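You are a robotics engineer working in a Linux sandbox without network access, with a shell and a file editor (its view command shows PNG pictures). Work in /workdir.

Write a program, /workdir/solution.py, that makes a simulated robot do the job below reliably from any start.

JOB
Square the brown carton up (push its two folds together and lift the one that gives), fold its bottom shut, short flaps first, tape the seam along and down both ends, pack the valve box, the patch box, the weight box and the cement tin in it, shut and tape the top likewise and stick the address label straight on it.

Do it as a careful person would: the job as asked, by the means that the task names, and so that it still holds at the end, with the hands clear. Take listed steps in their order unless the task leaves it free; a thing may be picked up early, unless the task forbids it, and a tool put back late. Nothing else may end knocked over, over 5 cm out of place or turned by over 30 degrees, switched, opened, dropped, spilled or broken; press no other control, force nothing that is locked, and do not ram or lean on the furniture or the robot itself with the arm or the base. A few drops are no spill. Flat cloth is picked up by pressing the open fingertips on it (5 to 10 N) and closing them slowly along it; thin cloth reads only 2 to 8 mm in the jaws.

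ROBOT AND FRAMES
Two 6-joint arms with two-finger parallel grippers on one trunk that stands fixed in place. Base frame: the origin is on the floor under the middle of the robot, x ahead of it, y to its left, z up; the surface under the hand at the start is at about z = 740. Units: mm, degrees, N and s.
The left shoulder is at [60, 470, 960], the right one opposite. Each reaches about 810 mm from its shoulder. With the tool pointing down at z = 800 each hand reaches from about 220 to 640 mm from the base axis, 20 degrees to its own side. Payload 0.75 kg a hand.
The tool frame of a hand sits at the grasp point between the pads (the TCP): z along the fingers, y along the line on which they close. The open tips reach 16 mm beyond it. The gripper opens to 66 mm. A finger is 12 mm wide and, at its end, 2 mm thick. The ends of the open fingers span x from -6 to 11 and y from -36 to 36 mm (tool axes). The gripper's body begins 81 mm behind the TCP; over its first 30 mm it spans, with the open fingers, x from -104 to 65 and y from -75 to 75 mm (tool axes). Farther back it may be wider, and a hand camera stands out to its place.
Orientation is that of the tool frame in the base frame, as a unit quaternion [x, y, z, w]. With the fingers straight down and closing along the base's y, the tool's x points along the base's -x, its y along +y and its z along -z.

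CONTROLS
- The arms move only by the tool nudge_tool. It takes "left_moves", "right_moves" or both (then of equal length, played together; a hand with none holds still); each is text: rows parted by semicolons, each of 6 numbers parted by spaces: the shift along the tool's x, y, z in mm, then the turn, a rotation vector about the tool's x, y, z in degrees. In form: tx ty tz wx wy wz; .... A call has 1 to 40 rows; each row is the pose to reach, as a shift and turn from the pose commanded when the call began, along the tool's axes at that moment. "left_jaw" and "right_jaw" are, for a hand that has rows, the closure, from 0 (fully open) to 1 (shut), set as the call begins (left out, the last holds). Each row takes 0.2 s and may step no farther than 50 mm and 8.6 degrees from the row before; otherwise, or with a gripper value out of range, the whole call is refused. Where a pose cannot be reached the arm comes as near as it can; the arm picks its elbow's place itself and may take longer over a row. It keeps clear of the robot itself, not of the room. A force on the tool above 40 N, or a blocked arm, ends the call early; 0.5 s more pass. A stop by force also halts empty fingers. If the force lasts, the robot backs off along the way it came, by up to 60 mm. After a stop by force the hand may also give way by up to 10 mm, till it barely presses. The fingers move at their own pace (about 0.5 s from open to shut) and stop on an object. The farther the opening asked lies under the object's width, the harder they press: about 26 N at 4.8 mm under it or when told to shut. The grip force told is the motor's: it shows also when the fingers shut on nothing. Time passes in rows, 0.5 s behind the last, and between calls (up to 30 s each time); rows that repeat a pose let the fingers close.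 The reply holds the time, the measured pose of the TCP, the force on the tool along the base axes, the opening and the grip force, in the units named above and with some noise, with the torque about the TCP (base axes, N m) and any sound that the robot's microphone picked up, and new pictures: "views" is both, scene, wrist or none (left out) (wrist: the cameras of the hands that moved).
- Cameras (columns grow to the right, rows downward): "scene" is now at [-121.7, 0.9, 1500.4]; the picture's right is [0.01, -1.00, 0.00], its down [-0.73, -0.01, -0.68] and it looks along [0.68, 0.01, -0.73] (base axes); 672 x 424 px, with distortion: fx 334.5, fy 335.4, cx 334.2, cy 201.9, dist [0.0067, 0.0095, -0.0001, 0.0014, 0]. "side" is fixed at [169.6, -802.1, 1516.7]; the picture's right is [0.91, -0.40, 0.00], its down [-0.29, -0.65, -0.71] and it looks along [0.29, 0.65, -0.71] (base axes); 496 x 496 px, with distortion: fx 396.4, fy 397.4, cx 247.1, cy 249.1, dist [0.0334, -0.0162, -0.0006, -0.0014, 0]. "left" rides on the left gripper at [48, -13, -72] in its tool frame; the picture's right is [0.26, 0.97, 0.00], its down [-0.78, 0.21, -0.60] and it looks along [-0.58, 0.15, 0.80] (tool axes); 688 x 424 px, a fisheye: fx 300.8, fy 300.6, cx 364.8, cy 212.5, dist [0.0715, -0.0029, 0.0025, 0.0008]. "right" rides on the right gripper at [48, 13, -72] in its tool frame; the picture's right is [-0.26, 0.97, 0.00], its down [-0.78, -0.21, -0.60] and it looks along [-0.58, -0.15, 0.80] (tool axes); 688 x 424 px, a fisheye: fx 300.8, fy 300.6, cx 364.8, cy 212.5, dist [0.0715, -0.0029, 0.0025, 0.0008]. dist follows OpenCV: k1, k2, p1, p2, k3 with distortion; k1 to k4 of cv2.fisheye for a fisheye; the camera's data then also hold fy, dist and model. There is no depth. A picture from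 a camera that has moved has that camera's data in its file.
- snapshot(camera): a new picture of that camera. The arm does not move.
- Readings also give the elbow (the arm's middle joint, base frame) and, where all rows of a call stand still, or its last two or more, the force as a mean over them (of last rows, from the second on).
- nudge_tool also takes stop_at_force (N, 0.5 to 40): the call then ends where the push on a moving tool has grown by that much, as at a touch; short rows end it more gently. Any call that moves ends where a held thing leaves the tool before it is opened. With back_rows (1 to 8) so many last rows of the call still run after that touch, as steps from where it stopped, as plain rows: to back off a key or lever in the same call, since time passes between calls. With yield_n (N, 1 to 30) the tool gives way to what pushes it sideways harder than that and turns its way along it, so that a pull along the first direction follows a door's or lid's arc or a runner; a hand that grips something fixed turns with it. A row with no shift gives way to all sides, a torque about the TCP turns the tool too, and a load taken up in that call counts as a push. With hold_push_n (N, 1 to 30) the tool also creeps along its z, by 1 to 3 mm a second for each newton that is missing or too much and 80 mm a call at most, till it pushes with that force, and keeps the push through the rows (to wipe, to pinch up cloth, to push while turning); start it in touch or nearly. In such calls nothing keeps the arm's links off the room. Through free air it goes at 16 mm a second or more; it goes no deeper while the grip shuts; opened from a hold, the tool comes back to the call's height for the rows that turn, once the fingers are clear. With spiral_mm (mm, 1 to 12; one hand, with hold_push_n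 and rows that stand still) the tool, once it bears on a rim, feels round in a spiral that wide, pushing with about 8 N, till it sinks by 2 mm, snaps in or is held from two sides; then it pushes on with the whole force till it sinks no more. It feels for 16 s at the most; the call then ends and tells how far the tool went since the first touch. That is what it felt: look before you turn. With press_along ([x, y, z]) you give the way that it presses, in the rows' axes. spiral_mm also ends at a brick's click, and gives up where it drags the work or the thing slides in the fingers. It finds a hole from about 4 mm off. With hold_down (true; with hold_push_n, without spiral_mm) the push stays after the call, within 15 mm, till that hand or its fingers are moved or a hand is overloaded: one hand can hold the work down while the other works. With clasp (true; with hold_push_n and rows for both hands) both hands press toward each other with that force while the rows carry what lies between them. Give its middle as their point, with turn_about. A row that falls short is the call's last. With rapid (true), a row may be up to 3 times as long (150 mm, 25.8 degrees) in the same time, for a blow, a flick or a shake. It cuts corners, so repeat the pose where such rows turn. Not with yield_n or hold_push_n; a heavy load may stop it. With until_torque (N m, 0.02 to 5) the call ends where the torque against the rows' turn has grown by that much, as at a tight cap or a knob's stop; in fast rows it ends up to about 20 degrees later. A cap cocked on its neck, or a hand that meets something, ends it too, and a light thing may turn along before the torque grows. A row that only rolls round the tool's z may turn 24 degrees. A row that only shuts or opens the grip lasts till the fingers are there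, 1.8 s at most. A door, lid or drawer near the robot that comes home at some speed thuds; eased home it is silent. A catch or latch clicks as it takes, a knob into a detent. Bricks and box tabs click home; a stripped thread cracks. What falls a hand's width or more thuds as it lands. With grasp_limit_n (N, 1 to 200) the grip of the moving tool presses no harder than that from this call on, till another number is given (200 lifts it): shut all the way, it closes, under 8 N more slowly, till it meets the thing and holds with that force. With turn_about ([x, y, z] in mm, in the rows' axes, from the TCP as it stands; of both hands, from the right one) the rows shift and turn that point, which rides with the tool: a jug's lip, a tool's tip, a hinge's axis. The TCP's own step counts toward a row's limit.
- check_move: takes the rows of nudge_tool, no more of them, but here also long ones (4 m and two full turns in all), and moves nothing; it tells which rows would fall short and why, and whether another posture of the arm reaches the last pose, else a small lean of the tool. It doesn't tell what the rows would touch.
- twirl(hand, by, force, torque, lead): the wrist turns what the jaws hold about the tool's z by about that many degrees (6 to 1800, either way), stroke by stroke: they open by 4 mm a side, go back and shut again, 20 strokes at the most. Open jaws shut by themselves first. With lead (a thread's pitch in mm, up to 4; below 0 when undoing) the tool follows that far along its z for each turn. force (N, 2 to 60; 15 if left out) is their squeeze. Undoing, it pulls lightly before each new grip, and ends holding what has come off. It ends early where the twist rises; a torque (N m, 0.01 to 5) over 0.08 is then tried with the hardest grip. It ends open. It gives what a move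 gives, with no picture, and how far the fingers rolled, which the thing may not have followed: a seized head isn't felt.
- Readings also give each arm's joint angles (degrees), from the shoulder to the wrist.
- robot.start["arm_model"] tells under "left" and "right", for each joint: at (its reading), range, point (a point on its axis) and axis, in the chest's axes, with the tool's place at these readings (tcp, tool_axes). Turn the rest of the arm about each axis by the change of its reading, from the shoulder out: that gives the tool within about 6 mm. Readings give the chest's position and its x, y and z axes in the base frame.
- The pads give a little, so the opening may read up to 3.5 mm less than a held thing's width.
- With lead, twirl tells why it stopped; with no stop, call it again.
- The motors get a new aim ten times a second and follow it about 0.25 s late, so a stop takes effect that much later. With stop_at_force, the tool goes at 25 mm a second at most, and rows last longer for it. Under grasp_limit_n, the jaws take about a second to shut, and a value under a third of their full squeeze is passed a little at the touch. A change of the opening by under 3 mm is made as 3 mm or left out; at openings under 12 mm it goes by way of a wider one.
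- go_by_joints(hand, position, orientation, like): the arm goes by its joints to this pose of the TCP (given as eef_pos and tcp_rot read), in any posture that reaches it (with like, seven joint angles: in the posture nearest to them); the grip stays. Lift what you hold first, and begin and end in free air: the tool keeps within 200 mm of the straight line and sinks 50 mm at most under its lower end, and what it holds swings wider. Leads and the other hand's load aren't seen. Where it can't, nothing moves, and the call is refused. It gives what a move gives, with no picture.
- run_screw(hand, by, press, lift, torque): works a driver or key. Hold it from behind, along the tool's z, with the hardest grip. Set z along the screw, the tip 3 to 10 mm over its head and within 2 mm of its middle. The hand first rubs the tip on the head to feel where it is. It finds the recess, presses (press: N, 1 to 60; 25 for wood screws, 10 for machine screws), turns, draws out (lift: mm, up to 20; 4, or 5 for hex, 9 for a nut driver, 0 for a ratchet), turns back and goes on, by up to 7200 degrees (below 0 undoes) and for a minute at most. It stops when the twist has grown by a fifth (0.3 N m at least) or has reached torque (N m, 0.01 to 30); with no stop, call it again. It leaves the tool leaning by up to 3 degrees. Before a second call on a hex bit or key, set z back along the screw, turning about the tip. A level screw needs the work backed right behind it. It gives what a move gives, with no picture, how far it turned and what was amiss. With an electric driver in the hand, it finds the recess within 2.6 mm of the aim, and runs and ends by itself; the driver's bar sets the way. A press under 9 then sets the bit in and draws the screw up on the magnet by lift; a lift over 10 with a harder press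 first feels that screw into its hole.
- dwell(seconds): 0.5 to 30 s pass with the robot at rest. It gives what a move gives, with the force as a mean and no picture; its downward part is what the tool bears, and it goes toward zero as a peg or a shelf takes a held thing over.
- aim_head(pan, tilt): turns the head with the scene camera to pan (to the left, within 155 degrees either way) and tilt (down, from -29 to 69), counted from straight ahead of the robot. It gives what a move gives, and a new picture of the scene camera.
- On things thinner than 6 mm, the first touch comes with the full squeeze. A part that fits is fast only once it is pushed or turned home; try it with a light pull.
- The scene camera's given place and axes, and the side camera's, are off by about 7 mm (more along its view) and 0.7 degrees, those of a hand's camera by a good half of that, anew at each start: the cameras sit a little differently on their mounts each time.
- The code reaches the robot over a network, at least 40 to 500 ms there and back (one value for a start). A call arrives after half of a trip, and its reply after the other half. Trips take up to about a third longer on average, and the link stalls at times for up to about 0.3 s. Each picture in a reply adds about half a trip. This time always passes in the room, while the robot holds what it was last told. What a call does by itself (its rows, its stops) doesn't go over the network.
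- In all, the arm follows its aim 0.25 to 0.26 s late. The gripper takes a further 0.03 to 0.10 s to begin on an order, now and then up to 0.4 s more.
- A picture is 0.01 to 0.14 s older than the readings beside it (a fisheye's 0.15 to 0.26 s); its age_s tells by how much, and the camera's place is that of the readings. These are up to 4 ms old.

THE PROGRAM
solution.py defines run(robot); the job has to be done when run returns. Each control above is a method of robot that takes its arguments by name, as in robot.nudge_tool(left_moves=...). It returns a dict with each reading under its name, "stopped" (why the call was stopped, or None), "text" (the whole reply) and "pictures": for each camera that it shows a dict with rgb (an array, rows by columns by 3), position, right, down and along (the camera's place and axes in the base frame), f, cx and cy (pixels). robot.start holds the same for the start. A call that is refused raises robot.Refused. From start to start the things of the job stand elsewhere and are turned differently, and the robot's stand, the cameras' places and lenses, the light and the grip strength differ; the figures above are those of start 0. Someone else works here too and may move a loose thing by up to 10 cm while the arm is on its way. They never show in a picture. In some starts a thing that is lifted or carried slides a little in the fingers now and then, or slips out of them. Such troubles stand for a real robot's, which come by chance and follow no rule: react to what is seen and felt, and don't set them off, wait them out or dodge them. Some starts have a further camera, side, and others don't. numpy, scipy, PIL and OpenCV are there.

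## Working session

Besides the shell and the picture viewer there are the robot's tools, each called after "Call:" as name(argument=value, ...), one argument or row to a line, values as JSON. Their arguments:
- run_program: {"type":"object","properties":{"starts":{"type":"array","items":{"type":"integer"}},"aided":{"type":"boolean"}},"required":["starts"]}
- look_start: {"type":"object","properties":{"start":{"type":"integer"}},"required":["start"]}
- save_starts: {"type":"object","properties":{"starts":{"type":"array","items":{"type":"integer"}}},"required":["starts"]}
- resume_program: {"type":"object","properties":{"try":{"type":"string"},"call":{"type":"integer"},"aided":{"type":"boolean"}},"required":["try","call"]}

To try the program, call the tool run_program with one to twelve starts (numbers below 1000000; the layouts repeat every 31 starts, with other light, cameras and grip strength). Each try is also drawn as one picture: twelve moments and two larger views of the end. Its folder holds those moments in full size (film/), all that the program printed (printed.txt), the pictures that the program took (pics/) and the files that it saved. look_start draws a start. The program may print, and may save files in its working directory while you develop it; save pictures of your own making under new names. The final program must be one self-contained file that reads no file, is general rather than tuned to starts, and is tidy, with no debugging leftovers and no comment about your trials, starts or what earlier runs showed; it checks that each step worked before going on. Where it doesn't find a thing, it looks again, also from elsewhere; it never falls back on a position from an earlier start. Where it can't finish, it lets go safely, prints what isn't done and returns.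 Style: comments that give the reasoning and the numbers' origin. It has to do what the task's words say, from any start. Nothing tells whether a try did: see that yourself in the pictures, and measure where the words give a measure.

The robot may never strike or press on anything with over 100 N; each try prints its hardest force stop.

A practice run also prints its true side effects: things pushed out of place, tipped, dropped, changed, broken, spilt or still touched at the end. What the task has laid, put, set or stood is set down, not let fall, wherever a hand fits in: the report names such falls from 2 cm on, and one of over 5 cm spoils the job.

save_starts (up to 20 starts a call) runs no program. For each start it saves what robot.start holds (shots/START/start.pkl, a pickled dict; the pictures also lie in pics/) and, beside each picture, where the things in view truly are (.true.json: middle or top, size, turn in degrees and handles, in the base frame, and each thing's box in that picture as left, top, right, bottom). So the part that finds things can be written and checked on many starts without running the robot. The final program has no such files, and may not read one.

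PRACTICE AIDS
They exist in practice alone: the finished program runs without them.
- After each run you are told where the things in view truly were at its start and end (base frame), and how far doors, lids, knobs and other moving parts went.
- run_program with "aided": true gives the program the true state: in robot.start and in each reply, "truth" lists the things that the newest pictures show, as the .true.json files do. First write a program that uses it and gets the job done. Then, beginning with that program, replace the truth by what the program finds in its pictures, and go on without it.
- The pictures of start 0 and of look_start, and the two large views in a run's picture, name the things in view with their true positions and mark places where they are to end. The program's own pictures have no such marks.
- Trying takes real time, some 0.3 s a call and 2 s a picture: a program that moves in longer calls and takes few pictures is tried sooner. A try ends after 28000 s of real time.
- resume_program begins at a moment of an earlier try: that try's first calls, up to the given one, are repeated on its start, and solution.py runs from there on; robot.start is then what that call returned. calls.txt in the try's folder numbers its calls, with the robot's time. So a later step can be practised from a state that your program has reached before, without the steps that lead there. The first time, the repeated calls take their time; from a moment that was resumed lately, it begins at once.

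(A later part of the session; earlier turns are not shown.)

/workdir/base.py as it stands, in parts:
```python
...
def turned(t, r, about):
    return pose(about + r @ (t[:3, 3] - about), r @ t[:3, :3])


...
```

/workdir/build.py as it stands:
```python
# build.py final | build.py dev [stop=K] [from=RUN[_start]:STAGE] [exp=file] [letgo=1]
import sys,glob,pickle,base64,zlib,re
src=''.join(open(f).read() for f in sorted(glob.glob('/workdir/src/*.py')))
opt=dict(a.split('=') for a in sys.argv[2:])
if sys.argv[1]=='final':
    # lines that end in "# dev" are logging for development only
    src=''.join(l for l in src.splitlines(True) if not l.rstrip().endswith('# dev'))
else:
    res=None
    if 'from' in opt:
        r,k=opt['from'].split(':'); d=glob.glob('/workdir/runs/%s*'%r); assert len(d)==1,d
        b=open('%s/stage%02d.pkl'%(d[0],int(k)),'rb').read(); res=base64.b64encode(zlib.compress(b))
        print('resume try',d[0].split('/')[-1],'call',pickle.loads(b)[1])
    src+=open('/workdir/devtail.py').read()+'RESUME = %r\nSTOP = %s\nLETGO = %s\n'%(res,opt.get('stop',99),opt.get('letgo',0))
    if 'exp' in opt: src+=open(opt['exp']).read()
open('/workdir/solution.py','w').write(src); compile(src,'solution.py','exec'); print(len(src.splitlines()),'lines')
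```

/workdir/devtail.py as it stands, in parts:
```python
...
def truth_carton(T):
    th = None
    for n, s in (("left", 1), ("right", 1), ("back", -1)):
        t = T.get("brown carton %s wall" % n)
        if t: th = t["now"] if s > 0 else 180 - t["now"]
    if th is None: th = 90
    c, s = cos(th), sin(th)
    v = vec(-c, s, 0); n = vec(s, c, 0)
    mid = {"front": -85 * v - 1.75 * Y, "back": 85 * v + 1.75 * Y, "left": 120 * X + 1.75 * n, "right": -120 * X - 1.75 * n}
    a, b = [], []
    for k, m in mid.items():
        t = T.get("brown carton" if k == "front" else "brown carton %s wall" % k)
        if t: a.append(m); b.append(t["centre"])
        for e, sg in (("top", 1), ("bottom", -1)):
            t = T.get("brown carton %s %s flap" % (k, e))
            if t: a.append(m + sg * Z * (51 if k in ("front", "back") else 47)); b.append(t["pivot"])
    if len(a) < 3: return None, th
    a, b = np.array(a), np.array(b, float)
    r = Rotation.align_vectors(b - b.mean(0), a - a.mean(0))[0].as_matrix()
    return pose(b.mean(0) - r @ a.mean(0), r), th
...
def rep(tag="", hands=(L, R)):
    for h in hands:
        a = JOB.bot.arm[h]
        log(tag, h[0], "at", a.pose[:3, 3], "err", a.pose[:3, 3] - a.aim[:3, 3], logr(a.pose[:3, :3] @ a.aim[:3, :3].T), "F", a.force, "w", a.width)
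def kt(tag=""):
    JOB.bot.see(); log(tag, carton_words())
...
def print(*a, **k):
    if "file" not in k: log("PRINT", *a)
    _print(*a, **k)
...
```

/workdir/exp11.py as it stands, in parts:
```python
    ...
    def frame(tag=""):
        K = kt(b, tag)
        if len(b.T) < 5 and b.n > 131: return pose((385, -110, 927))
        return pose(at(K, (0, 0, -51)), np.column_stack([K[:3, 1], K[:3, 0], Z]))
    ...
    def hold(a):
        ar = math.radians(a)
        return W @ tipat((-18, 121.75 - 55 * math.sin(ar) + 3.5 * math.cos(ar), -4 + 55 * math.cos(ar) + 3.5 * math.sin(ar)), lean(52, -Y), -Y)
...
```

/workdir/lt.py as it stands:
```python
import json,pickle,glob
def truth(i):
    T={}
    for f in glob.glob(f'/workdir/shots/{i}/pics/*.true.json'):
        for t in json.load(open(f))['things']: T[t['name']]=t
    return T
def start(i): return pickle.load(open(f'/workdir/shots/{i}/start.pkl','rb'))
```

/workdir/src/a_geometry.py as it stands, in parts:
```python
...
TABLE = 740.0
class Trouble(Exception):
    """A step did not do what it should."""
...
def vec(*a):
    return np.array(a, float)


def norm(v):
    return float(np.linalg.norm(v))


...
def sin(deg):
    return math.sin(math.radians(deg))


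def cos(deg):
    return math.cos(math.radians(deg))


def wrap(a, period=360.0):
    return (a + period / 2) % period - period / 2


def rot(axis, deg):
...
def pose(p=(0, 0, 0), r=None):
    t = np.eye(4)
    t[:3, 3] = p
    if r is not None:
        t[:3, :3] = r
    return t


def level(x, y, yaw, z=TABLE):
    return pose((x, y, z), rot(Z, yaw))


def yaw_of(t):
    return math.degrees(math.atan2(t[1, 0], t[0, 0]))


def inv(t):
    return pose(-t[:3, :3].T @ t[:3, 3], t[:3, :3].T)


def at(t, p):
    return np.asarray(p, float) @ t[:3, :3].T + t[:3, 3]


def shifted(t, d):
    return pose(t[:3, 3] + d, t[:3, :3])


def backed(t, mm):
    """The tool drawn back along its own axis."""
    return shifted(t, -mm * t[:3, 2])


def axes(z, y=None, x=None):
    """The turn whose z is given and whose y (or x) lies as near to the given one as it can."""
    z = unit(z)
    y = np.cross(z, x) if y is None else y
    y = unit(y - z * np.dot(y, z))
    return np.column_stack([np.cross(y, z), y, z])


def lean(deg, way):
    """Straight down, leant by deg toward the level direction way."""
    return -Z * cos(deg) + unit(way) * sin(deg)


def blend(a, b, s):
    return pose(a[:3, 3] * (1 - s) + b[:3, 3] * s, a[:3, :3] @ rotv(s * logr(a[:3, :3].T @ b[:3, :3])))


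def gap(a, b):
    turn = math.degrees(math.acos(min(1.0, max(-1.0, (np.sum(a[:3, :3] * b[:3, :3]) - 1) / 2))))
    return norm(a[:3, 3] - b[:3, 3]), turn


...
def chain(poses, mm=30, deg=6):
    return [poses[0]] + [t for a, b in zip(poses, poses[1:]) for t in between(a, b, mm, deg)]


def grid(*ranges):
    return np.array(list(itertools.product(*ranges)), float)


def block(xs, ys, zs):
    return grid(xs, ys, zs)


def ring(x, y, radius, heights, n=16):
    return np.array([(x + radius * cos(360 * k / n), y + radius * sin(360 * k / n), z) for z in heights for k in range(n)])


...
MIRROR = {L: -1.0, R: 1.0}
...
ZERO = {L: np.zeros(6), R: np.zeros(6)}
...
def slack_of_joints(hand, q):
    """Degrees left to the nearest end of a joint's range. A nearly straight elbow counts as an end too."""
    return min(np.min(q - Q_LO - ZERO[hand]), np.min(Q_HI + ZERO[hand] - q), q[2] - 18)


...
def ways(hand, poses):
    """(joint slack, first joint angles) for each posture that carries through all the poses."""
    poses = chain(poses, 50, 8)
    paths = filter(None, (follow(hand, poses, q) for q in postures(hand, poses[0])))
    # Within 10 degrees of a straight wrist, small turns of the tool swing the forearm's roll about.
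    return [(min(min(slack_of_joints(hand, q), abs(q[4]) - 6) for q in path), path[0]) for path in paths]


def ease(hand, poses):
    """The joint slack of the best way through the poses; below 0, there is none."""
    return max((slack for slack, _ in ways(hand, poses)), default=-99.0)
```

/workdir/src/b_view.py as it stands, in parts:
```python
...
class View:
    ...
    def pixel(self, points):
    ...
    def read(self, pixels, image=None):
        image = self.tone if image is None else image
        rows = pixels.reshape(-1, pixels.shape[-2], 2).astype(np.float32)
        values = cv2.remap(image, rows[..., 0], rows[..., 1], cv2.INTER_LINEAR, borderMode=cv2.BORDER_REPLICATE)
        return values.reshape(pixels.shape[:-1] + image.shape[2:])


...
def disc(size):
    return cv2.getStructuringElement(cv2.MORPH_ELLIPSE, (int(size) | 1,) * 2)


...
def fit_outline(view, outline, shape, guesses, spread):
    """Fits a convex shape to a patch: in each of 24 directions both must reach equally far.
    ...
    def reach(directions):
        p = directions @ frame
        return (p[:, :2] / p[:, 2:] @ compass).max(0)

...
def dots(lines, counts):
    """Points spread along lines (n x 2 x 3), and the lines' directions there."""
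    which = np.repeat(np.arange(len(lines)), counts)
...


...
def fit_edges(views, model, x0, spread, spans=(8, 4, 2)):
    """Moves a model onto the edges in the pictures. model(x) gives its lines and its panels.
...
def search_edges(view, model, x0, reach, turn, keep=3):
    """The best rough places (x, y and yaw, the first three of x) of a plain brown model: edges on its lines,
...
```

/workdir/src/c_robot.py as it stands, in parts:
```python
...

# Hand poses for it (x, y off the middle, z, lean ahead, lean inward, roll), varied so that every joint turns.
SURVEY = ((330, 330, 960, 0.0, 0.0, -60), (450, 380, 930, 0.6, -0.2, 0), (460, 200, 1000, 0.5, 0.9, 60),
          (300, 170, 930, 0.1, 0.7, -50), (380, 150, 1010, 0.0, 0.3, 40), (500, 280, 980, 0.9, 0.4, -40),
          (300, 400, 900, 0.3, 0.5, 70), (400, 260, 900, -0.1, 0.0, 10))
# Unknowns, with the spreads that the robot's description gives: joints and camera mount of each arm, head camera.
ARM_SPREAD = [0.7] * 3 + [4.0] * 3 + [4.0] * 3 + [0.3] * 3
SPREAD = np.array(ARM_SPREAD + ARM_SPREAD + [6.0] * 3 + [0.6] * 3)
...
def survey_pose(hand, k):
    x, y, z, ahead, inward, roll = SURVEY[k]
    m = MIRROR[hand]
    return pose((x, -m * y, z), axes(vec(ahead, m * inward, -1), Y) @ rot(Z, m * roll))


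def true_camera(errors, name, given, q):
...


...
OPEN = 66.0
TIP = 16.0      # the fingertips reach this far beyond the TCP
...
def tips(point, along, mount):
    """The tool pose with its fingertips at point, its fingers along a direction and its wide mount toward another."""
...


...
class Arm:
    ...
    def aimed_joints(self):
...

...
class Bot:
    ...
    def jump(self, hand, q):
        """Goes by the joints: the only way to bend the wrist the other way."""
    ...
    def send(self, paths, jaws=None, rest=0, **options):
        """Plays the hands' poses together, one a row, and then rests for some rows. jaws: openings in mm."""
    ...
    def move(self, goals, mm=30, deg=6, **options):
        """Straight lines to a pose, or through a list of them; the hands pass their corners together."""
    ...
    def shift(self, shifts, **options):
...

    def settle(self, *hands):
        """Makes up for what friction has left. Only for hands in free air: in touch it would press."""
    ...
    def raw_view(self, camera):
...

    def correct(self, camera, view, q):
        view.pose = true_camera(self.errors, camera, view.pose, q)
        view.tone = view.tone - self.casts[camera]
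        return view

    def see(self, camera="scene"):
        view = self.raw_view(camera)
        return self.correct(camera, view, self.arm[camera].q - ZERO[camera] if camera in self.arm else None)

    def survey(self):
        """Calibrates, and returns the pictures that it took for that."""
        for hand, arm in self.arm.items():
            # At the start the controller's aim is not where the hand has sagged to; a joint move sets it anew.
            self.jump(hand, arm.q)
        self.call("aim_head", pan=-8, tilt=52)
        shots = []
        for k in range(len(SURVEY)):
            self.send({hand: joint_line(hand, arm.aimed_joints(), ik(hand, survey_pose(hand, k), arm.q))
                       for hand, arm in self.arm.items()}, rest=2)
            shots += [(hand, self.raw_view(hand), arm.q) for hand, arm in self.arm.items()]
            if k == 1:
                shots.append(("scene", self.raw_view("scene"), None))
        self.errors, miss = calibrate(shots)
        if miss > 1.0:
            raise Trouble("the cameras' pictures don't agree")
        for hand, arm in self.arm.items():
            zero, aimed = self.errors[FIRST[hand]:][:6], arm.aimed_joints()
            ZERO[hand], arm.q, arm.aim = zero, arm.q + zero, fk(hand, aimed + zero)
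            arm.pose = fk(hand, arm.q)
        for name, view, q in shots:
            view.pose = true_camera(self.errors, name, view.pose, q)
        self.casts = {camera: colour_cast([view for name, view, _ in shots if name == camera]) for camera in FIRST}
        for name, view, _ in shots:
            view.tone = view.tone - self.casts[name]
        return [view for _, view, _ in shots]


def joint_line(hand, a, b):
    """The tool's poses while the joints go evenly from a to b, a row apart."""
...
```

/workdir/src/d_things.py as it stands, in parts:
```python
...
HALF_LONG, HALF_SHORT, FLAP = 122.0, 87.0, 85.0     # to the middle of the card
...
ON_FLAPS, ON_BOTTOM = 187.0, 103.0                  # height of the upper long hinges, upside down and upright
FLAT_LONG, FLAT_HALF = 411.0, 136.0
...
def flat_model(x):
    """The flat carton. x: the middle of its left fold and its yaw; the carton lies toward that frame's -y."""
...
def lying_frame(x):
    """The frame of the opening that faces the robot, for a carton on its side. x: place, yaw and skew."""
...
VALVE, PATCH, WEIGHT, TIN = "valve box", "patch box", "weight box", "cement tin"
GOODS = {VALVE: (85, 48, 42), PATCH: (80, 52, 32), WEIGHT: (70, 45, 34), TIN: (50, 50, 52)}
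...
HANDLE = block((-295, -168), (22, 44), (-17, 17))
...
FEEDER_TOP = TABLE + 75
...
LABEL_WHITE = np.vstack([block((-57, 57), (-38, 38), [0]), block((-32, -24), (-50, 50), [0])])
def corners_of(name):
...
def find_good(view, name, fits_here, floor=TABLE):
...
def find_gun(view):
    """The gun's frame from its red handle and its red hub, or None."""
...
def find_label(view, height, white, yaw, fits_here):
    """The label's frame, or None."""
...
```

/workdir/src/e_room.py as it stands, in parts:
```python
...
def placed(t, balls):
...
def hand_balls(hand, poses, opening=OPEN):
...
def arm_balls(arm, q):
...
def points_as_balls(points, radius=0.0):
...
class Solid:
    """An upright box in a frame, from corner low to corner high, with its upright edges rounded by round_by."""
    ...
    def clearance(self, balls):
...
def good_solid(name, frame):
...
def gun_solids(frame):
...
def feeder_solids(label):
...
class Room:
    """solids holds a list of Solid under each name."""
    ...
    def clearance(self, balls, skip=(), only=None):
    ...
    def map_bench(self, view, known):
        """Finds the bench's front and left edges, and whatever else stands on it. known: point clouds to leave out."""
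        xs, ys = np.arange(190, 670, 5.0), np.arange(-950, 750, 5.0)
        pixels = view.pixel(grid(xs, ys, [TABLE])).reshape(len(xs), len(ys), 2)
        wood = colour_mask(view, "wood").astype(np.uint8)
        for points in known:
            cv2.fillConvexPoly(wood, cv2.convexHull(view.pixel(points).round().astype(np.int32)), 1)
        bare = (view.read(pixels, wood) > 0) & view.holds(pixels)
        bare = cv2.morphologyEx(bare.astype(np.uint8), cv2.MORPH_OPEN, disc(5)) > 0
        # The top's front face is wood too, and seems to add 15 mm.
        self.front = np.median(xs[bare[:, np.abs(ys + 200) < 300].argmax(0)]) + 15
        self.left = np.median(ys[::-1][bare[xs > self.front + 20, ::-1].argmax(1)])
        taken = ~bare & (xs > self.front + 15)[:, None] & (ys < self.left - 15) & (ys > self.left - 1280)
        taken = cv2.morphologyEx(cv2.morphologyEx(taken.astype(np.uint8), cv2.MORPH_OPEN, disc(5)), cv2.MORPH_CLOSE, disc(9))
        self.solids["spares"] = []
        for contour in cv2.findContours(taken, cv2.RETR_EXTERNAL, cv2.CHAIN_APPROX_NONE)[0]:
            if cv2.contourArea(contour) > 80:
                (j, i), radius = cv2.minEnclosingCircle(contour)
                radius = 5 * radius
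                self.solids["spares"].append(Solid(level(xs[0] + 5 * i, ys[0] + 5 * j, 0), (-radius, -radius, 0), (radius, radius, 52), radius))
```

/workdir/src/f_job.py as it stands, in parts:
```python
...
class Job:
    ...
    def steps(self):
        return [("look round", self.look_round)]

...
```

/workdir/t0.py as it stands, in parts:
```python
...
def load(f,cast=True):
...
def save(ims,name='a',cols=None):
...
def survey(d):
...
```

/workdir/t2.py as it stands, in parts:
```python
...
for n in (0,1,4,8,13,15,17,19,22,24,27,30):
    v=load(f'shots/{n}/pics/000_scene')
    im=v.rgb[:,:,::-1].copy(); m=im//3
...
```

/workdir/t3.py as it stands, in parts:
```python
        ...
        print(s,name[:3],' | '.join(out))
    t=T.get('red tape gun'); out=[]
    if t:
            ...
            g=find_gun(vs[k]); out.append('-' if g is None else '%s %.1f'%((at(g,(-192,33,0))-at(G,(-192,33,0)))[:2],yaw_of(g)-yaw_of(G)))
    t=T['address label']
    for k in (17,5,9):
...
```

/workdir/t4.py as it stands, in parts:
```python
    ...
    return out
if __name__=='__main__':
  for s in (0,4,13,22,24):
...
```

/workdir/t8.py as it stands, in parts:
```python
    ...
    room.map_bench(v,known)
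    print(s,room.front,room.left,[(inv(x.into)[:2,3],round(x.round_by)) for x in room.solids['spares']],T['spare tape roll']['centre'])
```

```bash
cd /workdir && rm -f src/f_job.py && python3 - <<'EOF'
s=open('src/e_room.py').read()
a=s.index("        # The top's front face"); 
s=s[:a]+'''        # The top's front face is wood too, and seems to add a little.
        self.front = np.median(xs[bare[:, np.abs(ys + 200) < 300].argmax(0)]) + 5
        self.left = np.median(ys[::-1][bare[xs > self.front + 20, ::-1].argmax(1)])
        taken = ~bare & (xs > self.front + 20)[:, None] & (ys < self.left - 15) & (ys > self.left - 1280)
        taken = cv2.morphologyEx(cv2.morphologyEx(taken.astype(np.uint8), cv2.MORPH_OPEN, disc(5)), cv2.MORPH_CLOSE, disc(9))
        self.solids["spares"] = []
        for contour in cv2.findContours(taken, cv2.RETR_EXTERNAL, cv2.CHAIN_APPROX_NONE)[0]:
            if cv2.contourArea(contour) > 80:
                points = np.column_stack([xs[contour[:, 0, 1]], ys[contour[:, 0, 0]], np.full(len(contour), TABLE)])
                middle, radius = cv2.minEnclosingCircle(np.float32(points[:, :2]))
                # A patch includes the bench that the thing hides; a spare roll of tape is taken at its real size.
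                x, miss = fit_outline(view, view.pixel(points), lambda x: ring(*x, 54, (TABLE, TABLE + 48)), [middle], 99)
                if miss < 9:
                    middle, radius = x, 57
                self.solids["spares"].append(Solid(level(*middle, 0), (-radius, -radius, 0), (radius, radius, 50), radius))


def raised(q):
    return q - vec(0, 20, 0, 0, 0, 0)


def drawn_in(q):
    """The wrist 1300 mm up and near the shoulder: there the hand clears the open carton however it is turned."""
    return np.r_[q[0], -15, 95, q[3:]]


def aside(q, bend):
    return np.r_[10, -15, 95, q[3], bend, q[5]]


class Mover(Bot):
    """The robot in its room: it finds ways that touch nothing."""

    def __init__(self, robot):
        super().__init__(robot)
        self.room = Room()

    def room_for(self, hand, q, skip=()):
        """How near the arm comes to anything, the bench and the other arm included."""
        balls = arm_balls(self.arm[hand], q)
        other = self.arm[R if hand == L else L]
        others = arm_balls(other, other.q)
        apart = np.linalg.norm(balls[:, None, :3] - others[:, :3], axis=2) - balls[:, 3:] - others[:, 3]
        return min(self.room.clearance(balls, skip), apart.min(), np.min(balls[:, 2] - balls[:, 3]) - TABLE)

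    def go(self, hand, goal, skip=()):
        """To the joint angles goal, by the first of several ways that leaves room."""
        arm = self.arm[hand]
        start = arm.aimed_joints()
        out, back = [raised(start), drawn_in(start)], [drawn_in(goal), raised(goal)]
        if start[4] * goal[4] > 0:
            detours = [[], out[:1], back[1:], out[:1] + back[1:], out + back, out + [aside(start, start[4]), aside(goal, goal[4])] + back]
        else:
            # With the wrist nearly straight, the hand stays almost in place while the wrist turns over.
            over = [aside(start, math.copysign(25, start[4])), aside(goal, math.copysign(25, goal[4]))]
            detours = [out[:1] + over + back[1:], out + over + back]
        wanted = min(25, min(self.room_for(hand, q, skip) for q in (start, goal)) - 3)
        tried = []
        for detour in detours:
            route = [start] + [q for q in detour if slack_of_joints(hand, q) > 0] + [goal]
            room = min(self.room_for(hand, a + (b - a) * s, skip) for a, b in zip(route, route[1:])
                       for s in np.linspace(0, 1, 2 + int(np.abs(b - a).max() // 4)))
            tried.append((room, route))
            if room >= wanted:
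                break
        room, route = max(tried, key=lambda t: t[0])
        if room < min(wanted, 5):
            raise Trouble(f"no free way for the {hand} arm")
        poses = []
        for a, b in zip(route, route[1:]):
            if a[4] * b[4] > 0:
                poses += joint_line(hand, a, b)
            else:
                self.send({hand: poses})
                self.jump(hand, b)
                poses = []
        self.send({hand: poses})

    def travel(self, hand, path, bend=None, skip=()):
        """To the first of the poses, in a posture that carries through all of them. bend: the sign of the wrist's."""
        now = self.arm[hand].q
        options = [(slack, q) for slack, q in ways(hand, path) if slack > -2 and (bend is None or bend * q[4] > 0)]
        if not options:
            raise Trouble(f"the {hand} arm can't reach {path[0][:3, 3].round()}")
        self.go(hand, max(options, key=lambda o: min(o[0], 10) - 0.01 * np.abs(o[1] - now).sum())[1], skip)

    def clear_off(self, *hands):
        """High up and out of the head camera's view of the bench."""
        for hand in hands:
            q = self.arm[hand].aimed_joints()
            self.go(hand, aside(q, math.copysign(45, q[4])))
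'''
open('src/e_room.py','w').write(s)
s=open('src/c_robot.py').read()
a=s.index("# Hand poses for it"); b=s.index("# Unknowns")
s=s[:a]+'''# Hand poses for it (x, y off the middle, z, lean ahead, lean inward, roll), varied so that every joint turns.
# The bench lies to the right, so the middle is at y = -60.
SURVEY = ((330, 330, 960, 0.0, 0.0, -60), (450, 340, 930, 0.6, 0.1, 0), (460, 200, 1000, 0.5, 0.9, 60),
          (300, 170, 930, 0.1, 0.7, -50), (380, 150, 1010, 0.0, 0.3, 40), (500, 280, 980, 0.9, 0.4, -40),
          (300, 360, 900, 0.3, 0.7, 70), (400, 260, 900, -0.1, 0.0, 10))
'''+s[b:]
s=s.replace("return pose((x, -m * y, z), axes(vec(ahead","return pose((x, -m * y - 60, z), axes(vec(ahead")
s=s.replace('''    def survey(self):
        """Calibrates, and returns the pictures that it took for that."""''','''    def survey(self):''')
s=s.replace('''        for name, view, _ in shots:
            view.tone = view.tone - self.casts[name]
        return [view for _, view, _ in shots]
''','')
s=s.replace('''    def correct(self, camera, view, q):
        view.pose = true_camera(self.errors, camera, view.pose, q)
        view.tone = view.tone - self.casts[camera]
        return view

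    def see(self, camera="scene"):
        view = self.raw_view(camera)
        return self.correct(camera, view, self.arm[camera].q - ZERO[camera] if camera in self.arm else None)
''','''    def see(self, camera="scene"):
        view = self.raw_view(camera)
        view.pose = true_camera(self.errors, camera, view.pose, self.arm[camera].q - ZERO[camera] if camera in self.arm else None)
        view.tone = view.tone - self.casts[camera]
        return view
''')
open('src/c_robot.py','w').write(s)
EOF
cat > src/f_moves.py <<'EOF'


# ---------------------------------------------------------------- the hands' poses for each step
# flat is the frame on the bench under the flat carton's left fold; top is that of the opened carton (see tube).

def flat_balls(flat):
    return points_as_balls(dots(flat_model((*flat[:2, 3], yaw_of(flat)))[0][:4], [12, 18, 12, 18])[0] - 4 * Z, 6)


def carton_balls(top, depth, above):
    """The carton's walls, from depth under the frame to above over it."""
    rim = [(x, y) for x in np.linspace(-84, 84, 7) for y in np.linspace(-119, 119, 9) if abs(x) == 84 or abs(y) == 119]
    return placed(top, np.array([(x, y, z, 6) for x, y in rim for z in np.linspace(6 - depth, above - 6, 8)]))


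# Where the open fingertips may press on the flat carton to slide it, and how far the hand leans for reach.
SLIDE_GRIPS = {L: [((0, -70), 25), ((0, -70), 45), ((-85, -50), 55)], R: [((0, -330), 15), ((-85, -330), 15), ((0, -300), -15)]}


def on_flat(flat, hand, grip, height):
    (x, y), slant = grip
    return flat @ tips((x, y, 13 + height), lean(slant, MIRROR[hand] * Y), MIRROR[hand] * Y)


def at_left_fold(flat, out, height, slant=22):
    return flat @ tips((0, out, height), lean(slant, -Y), -Y)


def at_right_fold(flat, out, height):
    return flat @ tips((0, -FLAT_LONG - out, height), lean(25, Y), Y)


def raising(flat, angle):
    """The right fingertips carry the raised fold round its wall's lower hinge; from 35 degrees on they get behind the wall."""
    past = max(0, angle - 35)
    radius = max(150, 169 - 0.8 * past)
    return flat @ tips((0, -241 - radius * cos(angle), 6 + radius * sin(angle)), lean(min(25 + past, 65), Y), Y)


def shearing(flat, angle):
    """The left fingertips low on the left wall, the right ones high on the right wall: the pair bends the carton over."""
    return {L: flat @ tips((0, 0, 2 + 90 * sin(angle)), lean(72, -Y), -Y),
            R: flat @ tips((0, -240 - 65 * cos(angle), 2 + 155 * sin(angle)), lean(65, Y), Y)}


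def squaring_paths(flat):
    bent = [shearing(flat, angle) for angle in (90, 130)]
    return {L: [at_left_fold(flat, 10, 70), at_left_fold(flat, 10, 6), at_left_fold(flat, 2, 9, 50)] + [b[L] for b in bent],
            R: [at_right_fold(flat, 14, 70), at_right_fold(flat, 14, 7)] + [raising(flat, a) for a in (20, 35, 60, 90)] + [b[R] for b in bent]}


def on_long_flap(side, angle, radius, along, off=0.0):
    return vec(side * (HALF_SHORT - radius * sin(angle) + off * cos(angle)), along, radius * cos(angle) + off * sin(angle))


def pinching(top, angle, depth=22):
    """The left hand takes the far long flap by its left edge, so that a roll of the wrist folds it."""
    return top @ tips(on_long_flap(1, angle, 66, 120 - depth), -Y, vec(-sin(angle), 0, cos(angle)))


def tipping_up(lying, standing, share):
    """The frame of the carton's bottom opening, as the carton is tipped up over its far lower edge."""
    angle, way = 90 * share, min(1.0, share / 0.85)
    middle = (1 - way) * at(lying, -51 * Z) + way * standing[:3, 3]
    yaw = math.degrees(math.atan2(-lying[0, 1], lying[1, 1]))
    turn = rot(Z, yaw + way * (yaw_of(standing) - yaw)) @ rot(Y, angle - 90)
    place = middle + 51 * turn[:, 2]
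    return pose((*place[:2], TABLE + (HALF_SHORT + 2) * cos(angle) + ON_FLAPS * sin(angle)), turn)


def standing_path(lying, standing):
    return [pinching(lying, 0, -45)] + [pinching(tipping_up(lying, standing, s), 0) for s in np.linspace(0, 1, 16)]


def grasps(name):
    """(slant, tool pose in the good's frame): across its width, the pads' middle over its middle, the mount up."""
    height = max(GOODS[name][2] - 24, 11)
    for yaw in range(0, 360, 30 if name == TIN else 180):
        way = vec(cos(yaw), sin(yaw), 0)
        for slant in (12, 24, 0, 36):
            yield slant, tips(height * Z + 11 * sin(slant) * way, lean(slant, way), way)


def good_balls(name):
    a, b, h = GOODS[name]
    if name == TIN:
        return points_as_balls(ring(0, 0, 15, (10, h - 10), 8), 10)
    return points_as_balls(grid(np.linspace(8 - a / 2, a / 2 - 8, 5), np.linspace(8 - b / 2, b / 2 - 8, 3), (8, h - 8)), 9)
EOF
cat > src/g_job.py <<'EOF'


# ---------------------------------------------------------------- the job

FIXED = ("stand", "back", "spares", "feeder", "gun")


def tries(count, attempt, recover):
    """Repeats a step that has run into trouble."""
    for left in range(count, 0, -1):
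        try:
            return attempt()
        except Trouble as trouble:
            print("again:", trouble)  # dev
            if left == 1:
                raise
            recover()


def on_bench(point):
    return 200 < point[0] < 670 and -420 < point[1] < 700


class Job:
    def __init__(self, robot):
        self.bot = Mover(robot)
        self.goods, self.packed = {}, []
        self.gun = self.label = self.flat = self.top = None
        self.squaring_spot = self.taping_spot = self.packing_spot = self.slide = self.sweep = None

    @property
    def room(self):
        return self.bot.room

    def steps(self):
        return [("look round", self.look_round), ("make room", self.make_room), ("slide", self.slide_flat),
                ("square", self.square_up), ("stand", self.stand_up)]

    # ------------------------------------------------------------ looking

    def note_good(self, name, frame):
        self.goods[name] = frame
        self.room.solids[name] = [good_solid(name, frame)]
        t = Spy.T.get(name)  # dev
        log(name, frame[:2, 3], round(yaw_of(frame)), t and ("err", frame[:2, 3] - t["centre"][:2], round(wrap(yaw_of(frame) - t["yaw"], 180)), t["tilt"]))  # dev

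    def note_gun(self, frame):
        self.gun = frame
        self.room.solids["gun"] = gun_solids(frame)

    def see_flat(self, view, guess, reach, turn):
        places = search_edges(view, flat_model, guess, reach, turn)
        x, support = max((fit_edges([view], flat_model, x, (8, 8, 3), (4, 2, 2)) for x in places), key=lambda f: f[1])
        log("flat", x, "%.2f" % support, carton_words())  # dev
        if support < 0.4:
            raise Trouble("the flat carton isn't seen")
        self.flat = level(*x)
        self.room.solids["carton"] = [Solid(self.flat, (-FLAT_HALF, -FLAT_LONG, 0), (FLAT_HALF, 0, 14))]

    def look_round(self):
        bot = self.bot
        bot.survey()
        log(bot.errors)  # dev
        bot.clear_off(L, R)
        view = bot.see()
        self.see_flat(view, (450, -20, 0), (140, 180), 36)
        for name in GOODS:
            found = find_good(view, name, on_bench)
            if not found:
                raise Trouble(f"the {name} isn't seen")
            self.note_good(name, found[0][1])
        gun = find_gun(view)
        self.label = find_label(view, FEEDER_TOP, LABEL_WHITE, 0, lambda p: p[0] > 400 and on_bench(p))
        if gun is None or self.label is None:
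            raise Trouble("the tape gun or the label isn't seen")
        self.note_gun(gun)
        self.room.solids["feeder"] = feeder_solids(self.label)
        self.room.map_bench(view, [at(frame, corners_of(name)) for name, frame in self.goods.items()]
                            + [at(self.label, block((-58, 90), (-62, 62), (-75, 0))),
                               at(gun, np.vstack([ring(-105, 59, 56, (-29, 29)), HANDLE, block((-180, 12), (-12, 32), (-29, 26))]))])

    # ------------------------------------------------------------ planning

    def fits(self, paths, room=6, names=FIXED):
        """Whether each hand can follow its poses and stays clear of what is to stay where it is."""
        return all(self.room.clearance(hand_balls(hand, chain(path, 40, 20)), only=names) > room and ease(hand, path) > 3
                   for hand, path in paths.items())

    def slide_plan(self, goal):
        """(frames of the flat carton on its way, the hands' grips), or None. The left hand joins in where it reaches."""
        room = min(12, self.room.clearance(flat_balls(self.flat), only=FIXED) - 3)
        for via in ([], [pose((goal[:3, 3] + self.flat[:3, 3]) / 2, self.flat[:3, :3])], [pose(goal[:3, 3], self.flat[:3, :3])]):
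            frames = chain([self.flat] + via + [goal], 12, 2.5)
            if self.room.clearance(np.vstack([flat_balls(f) for f in frames]), only=FIXED) < room:
                continue
            grips = {hand: next((grip for grip in options if self.fits({hand: [on_flat(frames[0], hand, grip, 60)]
                                                                        + [on_flat(f, hand, grip, 0) for f in frames[::-4][::-1]]})), None)
                     for hand, options in SLIDE_GRIPS.items()}
            if grips[R]:
                return frames, {hand: grip for hand, grip in grips.items() if grip}
        return None

    def plan(self):
        """Chooses where the carton is squared up, and notes all the room that the work will take."""
        front = self.room.front
        self.taping_spot = level(max(375, front + 105), -190, 35, TABLE + ON_FLAPS)
        self.packing_spot = level(max(340, front + 80), -70, 20, TABLE + ON_BOTTOM)
        spots = grid(np.arange(max(365, front + 75), 480, 15), np.arange(-120, 160, 12), (0, 10, 20, -10))
        for spot in sorted(spots, key=lambda s: norm((s - (385, -60, 5)) * (1, 0.6, 3))):
            flat = level(*spot)
            if self.room.clearance(flat_balls(flat), only=FIXED) < 15 or not self.fits(squaring_paths(flat)):
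                continue
            lying = lying_frame((*at(flat, (0, -170, 0))[:2], spot[2], 0))
            slide = self.fits({L: standing_path(lying, self.taping_spot)}) and self.slide_plan(flat)
            if slide:
                break
        else:
            raise Trouble("no room to square the carton up")
        self.squaring_spot, (frames, grips) = flat, slide
        balls = [flat_balls(f) for f in frames]
        balls += [hand_balls(hand, [on_flat(f, hand, grip, 0) for f in frames]) for hand, grip in grips.items()]
        balls += [hand_balls(hand, chain(path, 20, 10)) for hand, path in squaring_paths(flat).items()]
        balls += [carton_balls(blend(self.taping_spot, shifted(self.packing_spot, 84 * Z), s), ON_FLAPS, 0) for s in (0, 0.5, 1)]
        balls = np.vstack(balls)
        self.sweep = balls[balls[:, 2] - balls[:, 3] < TABLE + 70]
        log("plan", spot, grips, len(frames), "front", front, self.room.left)  # dev

    # ------------------------------------------------------------ the goods

    def in_the_way(self, name):
        return good_solid(name, self.goods[name]).clearance(self.sweep) < 12

    def holds(self, name, frame):
        """The grasps that there are room and reach for, if the good stands at frame: (room, slant, grasp, wrist's bend)."""
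        found = []
        for slant, grasp in grasps(name):
            tool = frame @ grasp
            room = self.room.clearance(hand_balls(L, [backed(tool, d) for d in (0, 20, 50, 100)]), skip=(name, "carton"))
            if room > 0:
                found += [(min(room, 10) + min(slack, 15) / 3, slant, grasp, np.sign(q[4]))
                          for slack, q in ways(L, [backed(tool, 100), tool, shifted(tool, 80 * Z)]) if slack > 2]
        return sorted(found, key=lambda f: -f[0])

    def parking(self, name):
        """A grasp and the nearest place out of the way where the good can be taken again, or None."""
        here, room = self.goods[name], self.room
        holds = self.holds(name, here)
        yaws = (yaw_of(here),) if name == TIN else (-40, 0, 45, 90, 140, 180, -135, -90)
        spots = grid(np.arange(room.front + 35, 620, 15), np.arange(60, room.left - 30, 15), yaws)
        others = [other for other in self.goods if other != name]
        for spot in sorted(spots, key=lambda s: norm(s[:2] - here[:2, 3]) + 0.3 * abs(wrap(s[2] - yaw_of(here)))) if holds else ():
            there = level(*spot)
            balls = placed(there, good_balls(name))
            if (balls[:, 0].min() < room.front + 12 or balls[:, 1].max() > room.left - 15 or room.clearance(balls, only=FIXED) < 14
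                    or room.clearance(balls, only=others) < 28 or good_solid(name, there).clearance(self.sweep) < 22):
                continue
            again = [hold for hold in self.holds(name, there) if hold[0] > 9]
            if {12, 24} <= {hold[1] for hold in again}:
                for _, _, grasp, bend in holds:
                    if any(np.allclose(grasp, hold[2]) and bend == hold[3] for hold in again):
                        return grasp, bend, there
        return None

    def take(self, name, choose):
        """Grasps a good. choose() gives (grasp, wrist's bend, where it is to go) for the good's present place.

        The hand's camera looks last, as the good may have been moved while the arm was on its way."""
        bot, arm = self.bot, self.bot.arm[L]
        for _ in range(4):
            choice = choose()
            if choice is None:
                raise Trouble(f"no way to take the {name}")
            grasp, bend, goal = choice
            before = self.goods[name]
            tool = before @ grasp
            bot.travel(L, [backed(tool, 100), tool, shifted(tool, 80 * Z)], bend)
            bot.grip({L: OPEN}, 2)
            found = find_good(bot.see(L), name, lambda p: norm(p[:2] - before[:2, 3]) < 130)
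            if not found or found[0][0] > 4:
                self.find_again(name)
                continue
            turn = 0 if name == TIN else wrap(yaw_of(found[0][1]) - yaw_of(before), 180)
            self.note_good(name, level(*found[0][1][:2, 3], yaw_of(before) + turn))
            if norm(self.goods[name][:3, 3] - before[:3, 3]) < 15 and abs(turn) < 12:
                break
        else:
            raise Trouble(f"the {name} isn't seen clearly")
        tool = self.goods[name] @ grasp
        bot.move({L: backed(tool, 40)})
        bot.settle(L)
        bot.move({L: tool}, mm=12)
        bot.settle(L)
        rep("at good", [L])  # dev
        bot.grip({L: 0}, 7, grasp_limit_n=15)
        rep("gripped", [L])  # dev
        if not -6 < arm.width - GOODS[name][1] < 4:
            raise Trouble(f"the {name} isn't in the jaws")
        arm.load = placed(inv(grasp), good_balls(name))
        del self.room.solids[name]
        return grasp, bend, goal

    def find_again(self, name):
        self.bot.clear_off(L)
        found = find_good(self.bot.see(), name, on_bench)
        if not found:
            raise Trouble(f"the {name} isn't seen")
        self.note_good(name, found[0][1])

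    def park(self, name):
        bot, arm = self.bot, self.bot.arm[L]
        grasp, bend, there = self.take(name, lambda: self.parking(name))
        tool = there @ grasp
        bot.shift({L: 80 * Z}, mm=16)
        bot.travel(L, [shifted(tool, 80 * Z), tool], bend)
        bot.move({L: shifted(tool, 15 * Z)}, mm=16)
        bot.settle(L)
        bot.move({L: shifted(tool, -3 * Z)}, mm=6)
        rep("put", [L])  # dev
        bot.grip({L: OPEN})
        arm.load = None
        bot.move({L: backed(tool, 100)}, mm=20)
        self.note_good(name, there)

    def make_room(self):
        self.plan()
        for _ in range(8):
            waiting = sorted(filter(self.in_the_way, self.goods), key=lambda name: -self.goods[name][1, 3])
            if not waiting:
                return
            # A good that is hemmed in is freed by moving its nearest neighbour.
            near = sorted(self.goods, key=lambda name: norm(self.goods[name][:3, 3] - self.goods[waiting[0]][:3, 3]))
            name = next((name for name in waiting + near if self.parking(name)), None)
            if name is None:
                break
            self.park(name)
        raise Trouble("the goods can't be moved out of the way")

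    # ------------------------------------------------------------ squaring up

    def slide_flat(self):
        """Presses on the flat carton and slides it to the chosen spot: the pads hold it better than the bench does."""
        bot = self.bot
        for _ in range(4):
            bot.clear_off(L, R)
            self.see_flat(bot.see(), (*self.flat[:2, 3], yaw_of(self.flat)), (60, 60), 15)
            far, turn = gap(self.flat, self.squaring_spot)
            if far < 14 and turn < 5:
                return
            slide = self.slide_plan(self.squaring_spot)
            if slide is None:
                break
            frames, grips = slide
            for hand, grip in grips.items():
                bot.travel(hand, [on_flat(frames[0], hand, grip, 60)] + [on_flat(f, hand, grip, 0) for f in frames])
            bot.move({hand: on_flat(frames[0], hand, grip, -10) for hand, grip in grips.items()}, mm=10, jaws=dict.fromkeys(grips, OPEN))
            rep("pressed")  # dev
            bot.send({hand: [on_flat(f, hand, grip, -10) for f in frames] for hand, grip in grips.items()})
            rep("slid")  # dev
            bot.shift(dict.fromkeys(grips, 70 * Z), mm=15)
            self.flat = frames[-1]
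        raise Trouble("the flat carton won't slide")

    def square_up(self):
        bot, left, right = self.bot, self.bot.arm[L], self.bot.arm[R]
        flat = self.flat
        paths = squaring_paths(flat)
        for hand in (L, R):
            bot.travel(hand, paths[hand])
        bot.move({hand: shifted(paths[hand][1], 18 * Z) for hand in (L, R)}, jaws={L: OPEN, R: OPEN})
        bot.settle(L, R)
        # Both hands feel for the bench. The left stays pressed on it, as a stop.
        bot.move({hand: shifted(paths[hand][1], -10 * Z) for hand in (L, R)}, mm=5)
        rep("touch")  # dev
        height = right.pose[2, 3] + 4
        bot.move({R: pose((*right.aim[:2, 3], height), right.aim[:3, :3])})
        bot.settle(R)
        push = flat[:3, 1]
        for _ in range(16):
            bot.shift({R: 5 * push + np.clip(height - right.pose[2, 3], -2, 2) * Z}, mm=3)
            lag = (right.aim - right.pose)[:3, 3] @ push
            log("push", "lag %.1f" % lag, "z %.1f" % (right.pose[2, 3] - height), right.force, left.force)  # dev
            if lag > 20 or right.force @ push < -28:
                break
        bot.shift({R: 45 * Z + 3 * push}, mm=5)
        kt("lifted"); rep()  # dev
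        flat = flat @ pose((0, at(inv(flat) @ left.pose, TIP * Z)[1] - 6, 0))
        bot.move({R: [raising(flat, angle) for angle in (22, 30, 38)]}, mm=6)
        kt("38"); rep()  # dev
        bot.move({L: at_left_fold(flat, 6, 2, 50), R: raising(flat, 46)}, mm=5, deg=3)
        bot.send({R: [raising(flat, angle) for angle in range(48, 91, 2)]})
        kt("90"); rep()  # dev
        bot.move({L: [shifted(left.aim, 40 * Z), shearing(flat, 90)[L]]}, mm=10, deg=3)
        for angles in (range(90, 131, 2), range(126, 89, -4)):
            bot.send({hand: [shearing(flat, angle)[hand] for angle in angles] for hand in (L, R)}, rest=2)
            kt("sheared"); rep()  # dev
        bot.shift({L: 50 * push + 30 * Z, R: -50 * push + 10 * Z}, mm=8)
        self.flat = flat
        self.room.solids["carton"] = [Solid(flat, (-160, -320, 0), (160, -30, 180))]
        bot.clear_off(L, R)
        self.see_lying(bot.see(), (*at(flat, (0, -170, 0))[:2], yaw_of(flat), 0))

    def see_lying(self, view, guess):
        places = search_edges(view, lying_model, guess, (42, 54), 12)
        x, support = max((fit_edges([view], lying_model, x, (8, 8, 3, 8), (6, 3, 2)) for x in places), key=lambda f: f[1])
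        log("lying", x, "%.2f" % support, carton_words())  # dev
        self.top = lying_frame(x)
        self.room.solids["carton"] = [Solid(level(*x[:3]), (-140, -130, 0), (140, 130, 180))]

    def stand_up(self):
        bot = self.bot
        path = standing_path(self.top, self.taping_spot)
        bot.travel(L, path)
        bot.settle(L)
        bot.move({L: path[1]}, mm=15, jaws={L: OPEN})
        bot.grip({L: 0}, grasp_limit_n=200)
        rep("pinched", [L])  # dev
        for part in (path[2:6], path[6:10], path[10:14], path[14:]):  # dev
            bot.move({L: part}, mm=14, deg=4); kt("tip"); rep("", [L])  # dev
        bot.grip({L: 40})
        bot.move({L: pinching(self.taping_spot, 0, -45)}, mm=15)
        kt("stood")  # dev
EOF
cat > mock.py <<'EOF'
# offline check of the planning on the 31 layouts (start pictures, uncalibrated)
exec(open('t0.py').read())
class Spy: T={}; n=0
def log(*a):
    if VERB: print(*a)
def carton_words(): return ''
VERB=0
def job_for(n):
    v=load(f'shots/{n}/pics/000_scene'); T=truth(n); J=Job.__new__(Job); J.bot=Mover.__new__(Mover); J.bot.room=Room(); J.goods={}; J.packed=[]
    J.see_flat(v,(450,-20,0),(140,180),36)
    t=T.get('brown carton'); off=np.zeros(3)
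    if t: F=level(*t['centre'][:2],t['yaw']+90)@pose((0,121,0)); off[:2]=F[:2,3]-J.flat[:2,3]; J.flat=F
    v.pose[:3,3]+=off
    for name in GOODS:
        t=T.get(name); J.note_good(name,level(*t['centre'][:2],t['yaw']) if t else find_good(v,name,on_bench)[0][1])
    t=T['address label']; J.label=level(*t['centre'][:2],t['yaw']+90,815); J.room.solids['feeder']=feeder_solids(J.label)
    t=T.get('red tape gun'); g=level(*t['centre'][:2],t['yaw'],769)@pose((141.5,-50.5,0)) if t else find_gun(v)
    if g is None: print('no gun',n); g=J.flat@pose((170,-450,29),rot(Z,0))
    J.note_gun(g)
    t=T.get('spare tape roll'); 
    J.room.map_bench(v,[at(f,corners_of(k)) for k,f in J.goods.items()]+[at(J.label,block((-58,90),(-62,62),(-75,0))),at(g,np.vstack([ring(-105,59,56,(-29,29)),HANDLE,block((-180,12),(-12,32),(-29,26))]))])
    fr,le=J.room.front,J.room.left
    J.room.solids['spares']=[Solid(level(fr+215,y,0),(-57,-57,0),(57,57,50),57) for y in (le-100,le-1170)]
    return J
def sketch(J,n,s=0.25):
    im=np.full((int(480*s),int(1250*s),3),255,np.uint8); px=lambda p:(int((560-p[1])*s),int((700-p[0])*s))
    cv2.rectangle(im,px((J.room.front,J.room.left)),px((900,-900)),(200,200,200),1)
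    for b in J.sweep[::3]: im[min(im.shape[0]-1,max(0,px(b)[1])),min(im.shape[1]-1,max(0,px(b)[0]))]=(255,200,120)
    for k,ss in J.room.solids.items():
        for so in ss:
            if k in('stand','back'): continue
            h=so.half; P=at(inv(so.into),np.vstack([ring(i*h[0],j*h[1],so.round_by,[0],12) for i in(1,-1) for j in(1,-1)]))
            cv2.polylines(im,[cv2.convexHull(np.array([px(p) for p in P]))],True,{VALVE:(0,160,0),PATCH:(0,0,255),WEIGHT:(255,0,0),TIN:(0,200,200)}.get(k,(60,60,60)),1)
    cv2.putText(im,str(n),(2,12),0,0.4,(0,0,0)); im[0]=0; im[:,0]=0
    return im
if __name__=='__main__':
    ims=[]
    for n in ([int(a) for a in sys.argv[1:]] or range(31)):
        f=f'/tmp/job{n}.pkl'
        if not os.path.exists(f): pickle.dump(job_for(n),open(f,'wb'))
        J=pickle.load(open(f,'rb')); t0=time.time(); moved=[]
        def park(name):
            g,b,there=J.parking(name); moved.append(name[:3]); J.note_good(name,there)
        J.park=park
        try: J.make_room(); r='ok'
        except Trouble as e: r=str(e)
        if hasattr(J,'sweep'):
            sp=J.squaring_spot; print(n,r,'front',J.room.front,J.room.left,'from',J.flat[:2,3],round(yaw_of(J.flat)),'to',sp[:2,3],round(yaw_of(sp)),list(J.slide_plan(sp)[1].values()),moved,'%.0fs'%(time.time()-t0)); ims.append(sketch(J,n))
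        else: print(n,r)
    save(ims,'a',5)
EOF
time python3 mock.py
```

```text
0 ok front 250.0 350.0 from [440. -94.] 0 to [380. -60.] 0 [((-85, -50), 55), ((0, -330), 15)] ['wei', 'cem', 'val'] 1s
1 ok front 250.0 450.0 from [410.7 -75.1] 15 to [380. -60.] 0 [((0, -70), 45), ((0, -330), 15)] ['cem'] 0s
2 ok front 260.0 395.0 from [431.2 -40.9] 9 to [365. -24.] 0 [((0, -70), 45), ((0, -330), 15)] ['val', 'cem'] 1s
3 ok front 255.0 445.0 from [392.  -10.8] 10 to [380. -24.] 0 [((0, -70), 25), ((0, -330), 15)] ['val'] 1s
4 ok front 255.0 335.0 from [ 425.7 -117.8] 22 to [380. -60.] 0 [((0, -330), 15)] ['cem', 'val'] 1s
5 ok front 260.0 435.0 from [440.   6.] 0 to [380. -12.] 0 [((0, -70), 25), ((0, -330), 15)] ['val', 'cem'] 0s
6 ok front 255.0 450.0 from [412.3 -25.9] 7 to [380. -24.] 0 [((0, -70), 25), ((0, -330), 15)] ['val', 'cem'] 0s
7 ok front 260.0 445.0 from [350.9 -39.4] 32 to [380. -36.] 0 [((0, -70), 25), ((0, -330), 15)] ['val'] 0s
no gun 8
8 no room to square the carton up
9 ok front 260.0 355.0 from [ 528.  -102.9] 5 to [380. -60.] 0 [((0, -330), 15)] ['pat', 'cem', 'val'] 1s
10 ok front 300.0 505.0 from [490.  56.] 0 to [375.   0.] 0 [((0, -70), 25), ((0, -330), 15)] ['val'] 0s
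11 ok front 250.0 340.0 from [440. -94.] 0 to [380. -60.] 0 [((-85, -50), 55), ((0, -330), 15)] ['val', 'cem'] 1s
12 ok front 250.0 455.0 from [440.   6.] 0 to [380. -12.] 0 [((0, -70), 25), ((0, -330), 15)] ['val', 'cem'] 1s
13 ok front 310.0 395.0 from [430.6 -23.7] 16 to [385. -60.] 0 [((0, -70), 45), ((0, -330), 15)] ['val'] 1s
14 ok front 265.0 340.0 from [ 529.7 -124.2] -29 to [380. -60.] 0 [((0, -330), 15)] ['val'] 1s
15 ok front 250.0 395.0 from [440. -44.] 0 to [380. -60.] 0 [((0, -70), 45), ((0, -330), 15)] ['val', 'cem'] 0s
16 ok front 305.0 400.0 from [487.6 -40.3] 0 to [380. -60.] 0 [((-85, -50), 55), ((0, -330), 15)] ['val', 'cem'] 0s
17 no room to square the carton up
18 ok front 235.0 405.0 from [351.7 -39.2] 3 to [380. -36.] 0 [((0, -70), 25), ((0, -330), 15)] ['val', 'cem'] 1s
19 ok front 250.0 410.0 from [372.5 -56.5] 5 to [380. -24.] 0 [((0, -70), 25), ((0, -330), 15)] ['cem'] 0s
20 ok front 250.0 460.0 from [412.8  -9.2] -8 to [380. -60.] 0 [((0, -70), 45), ((0, -330), 15)] ['pat', 'cem'] 0s
21 ok front 300.0 410.0 from [519.2 -65.1] -2 to [390. -60.] 0 [((-85, -50), 55), ((0, -330), 15)] ['val', 'cem'] 1s
22 ok front 255.0 345.0 from [ 481.7 -148.9] -7 to [380. -60.] 0 [((0, -330), 15)] ['pat', 'cem', 'val'] 1s
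23 ok front 260.0 345.0 from [ 535.8 -104.4] -13 to [380. -60.] 0 [((0, -330), 15)] ['pat', 'val'] 1s
24 ok front 245.0 390.0 from [471.1 -54.9] -3 to [365. -48.] 0 [((-85, -50), 55), ((0, -330), 15)] ['val', 'cem'] 1s
25 ok front 250.0 495.0 from [402.2   8.8] 8 to [380.  12.] 0 [((0, -70), 25), ((0, -330), 15)] ['val'] 1s
26 ok front 250.0 440.0 from [467.3 -40.6] -14 to [380. -48.] 0 [((-85, -50), 55), ((0, -330), 15)] ['val'] 0s
27 ok front 250.0 355.0 from [454.2 -81.1] -13 to [380. -60.] 0 [((-85, -50), 55), ((0, -330), 15)] ['wei', 'val', 'cem'] 1s
28 ok front 250.0 350.0 from [440. -94.] 0 to [380. -60.] 0 [((-85, -50), 55), ((0, -330), 15)] ['pat', 'val', 'cem'] 1s
29 ok front 310.0 415.0 from [538.2 -21.6] 0 to [385. -36.] 0 [((-85, -50), 55), ((0, -330), 15)] ['cem', 'val'] 1s
30 ok front 255.0 435.0 from [417.8  -0.1] 2 to [380.  12.] 0 [((0, -70), 25), ((0, -330), 15)] ['cem', 'val'] 1s
real	0m35.294s
user	0m35.180s
sys	0m0.296s
```

```bash
cd /workdir
python3 build.py dev
```

```text
1579 lines
```

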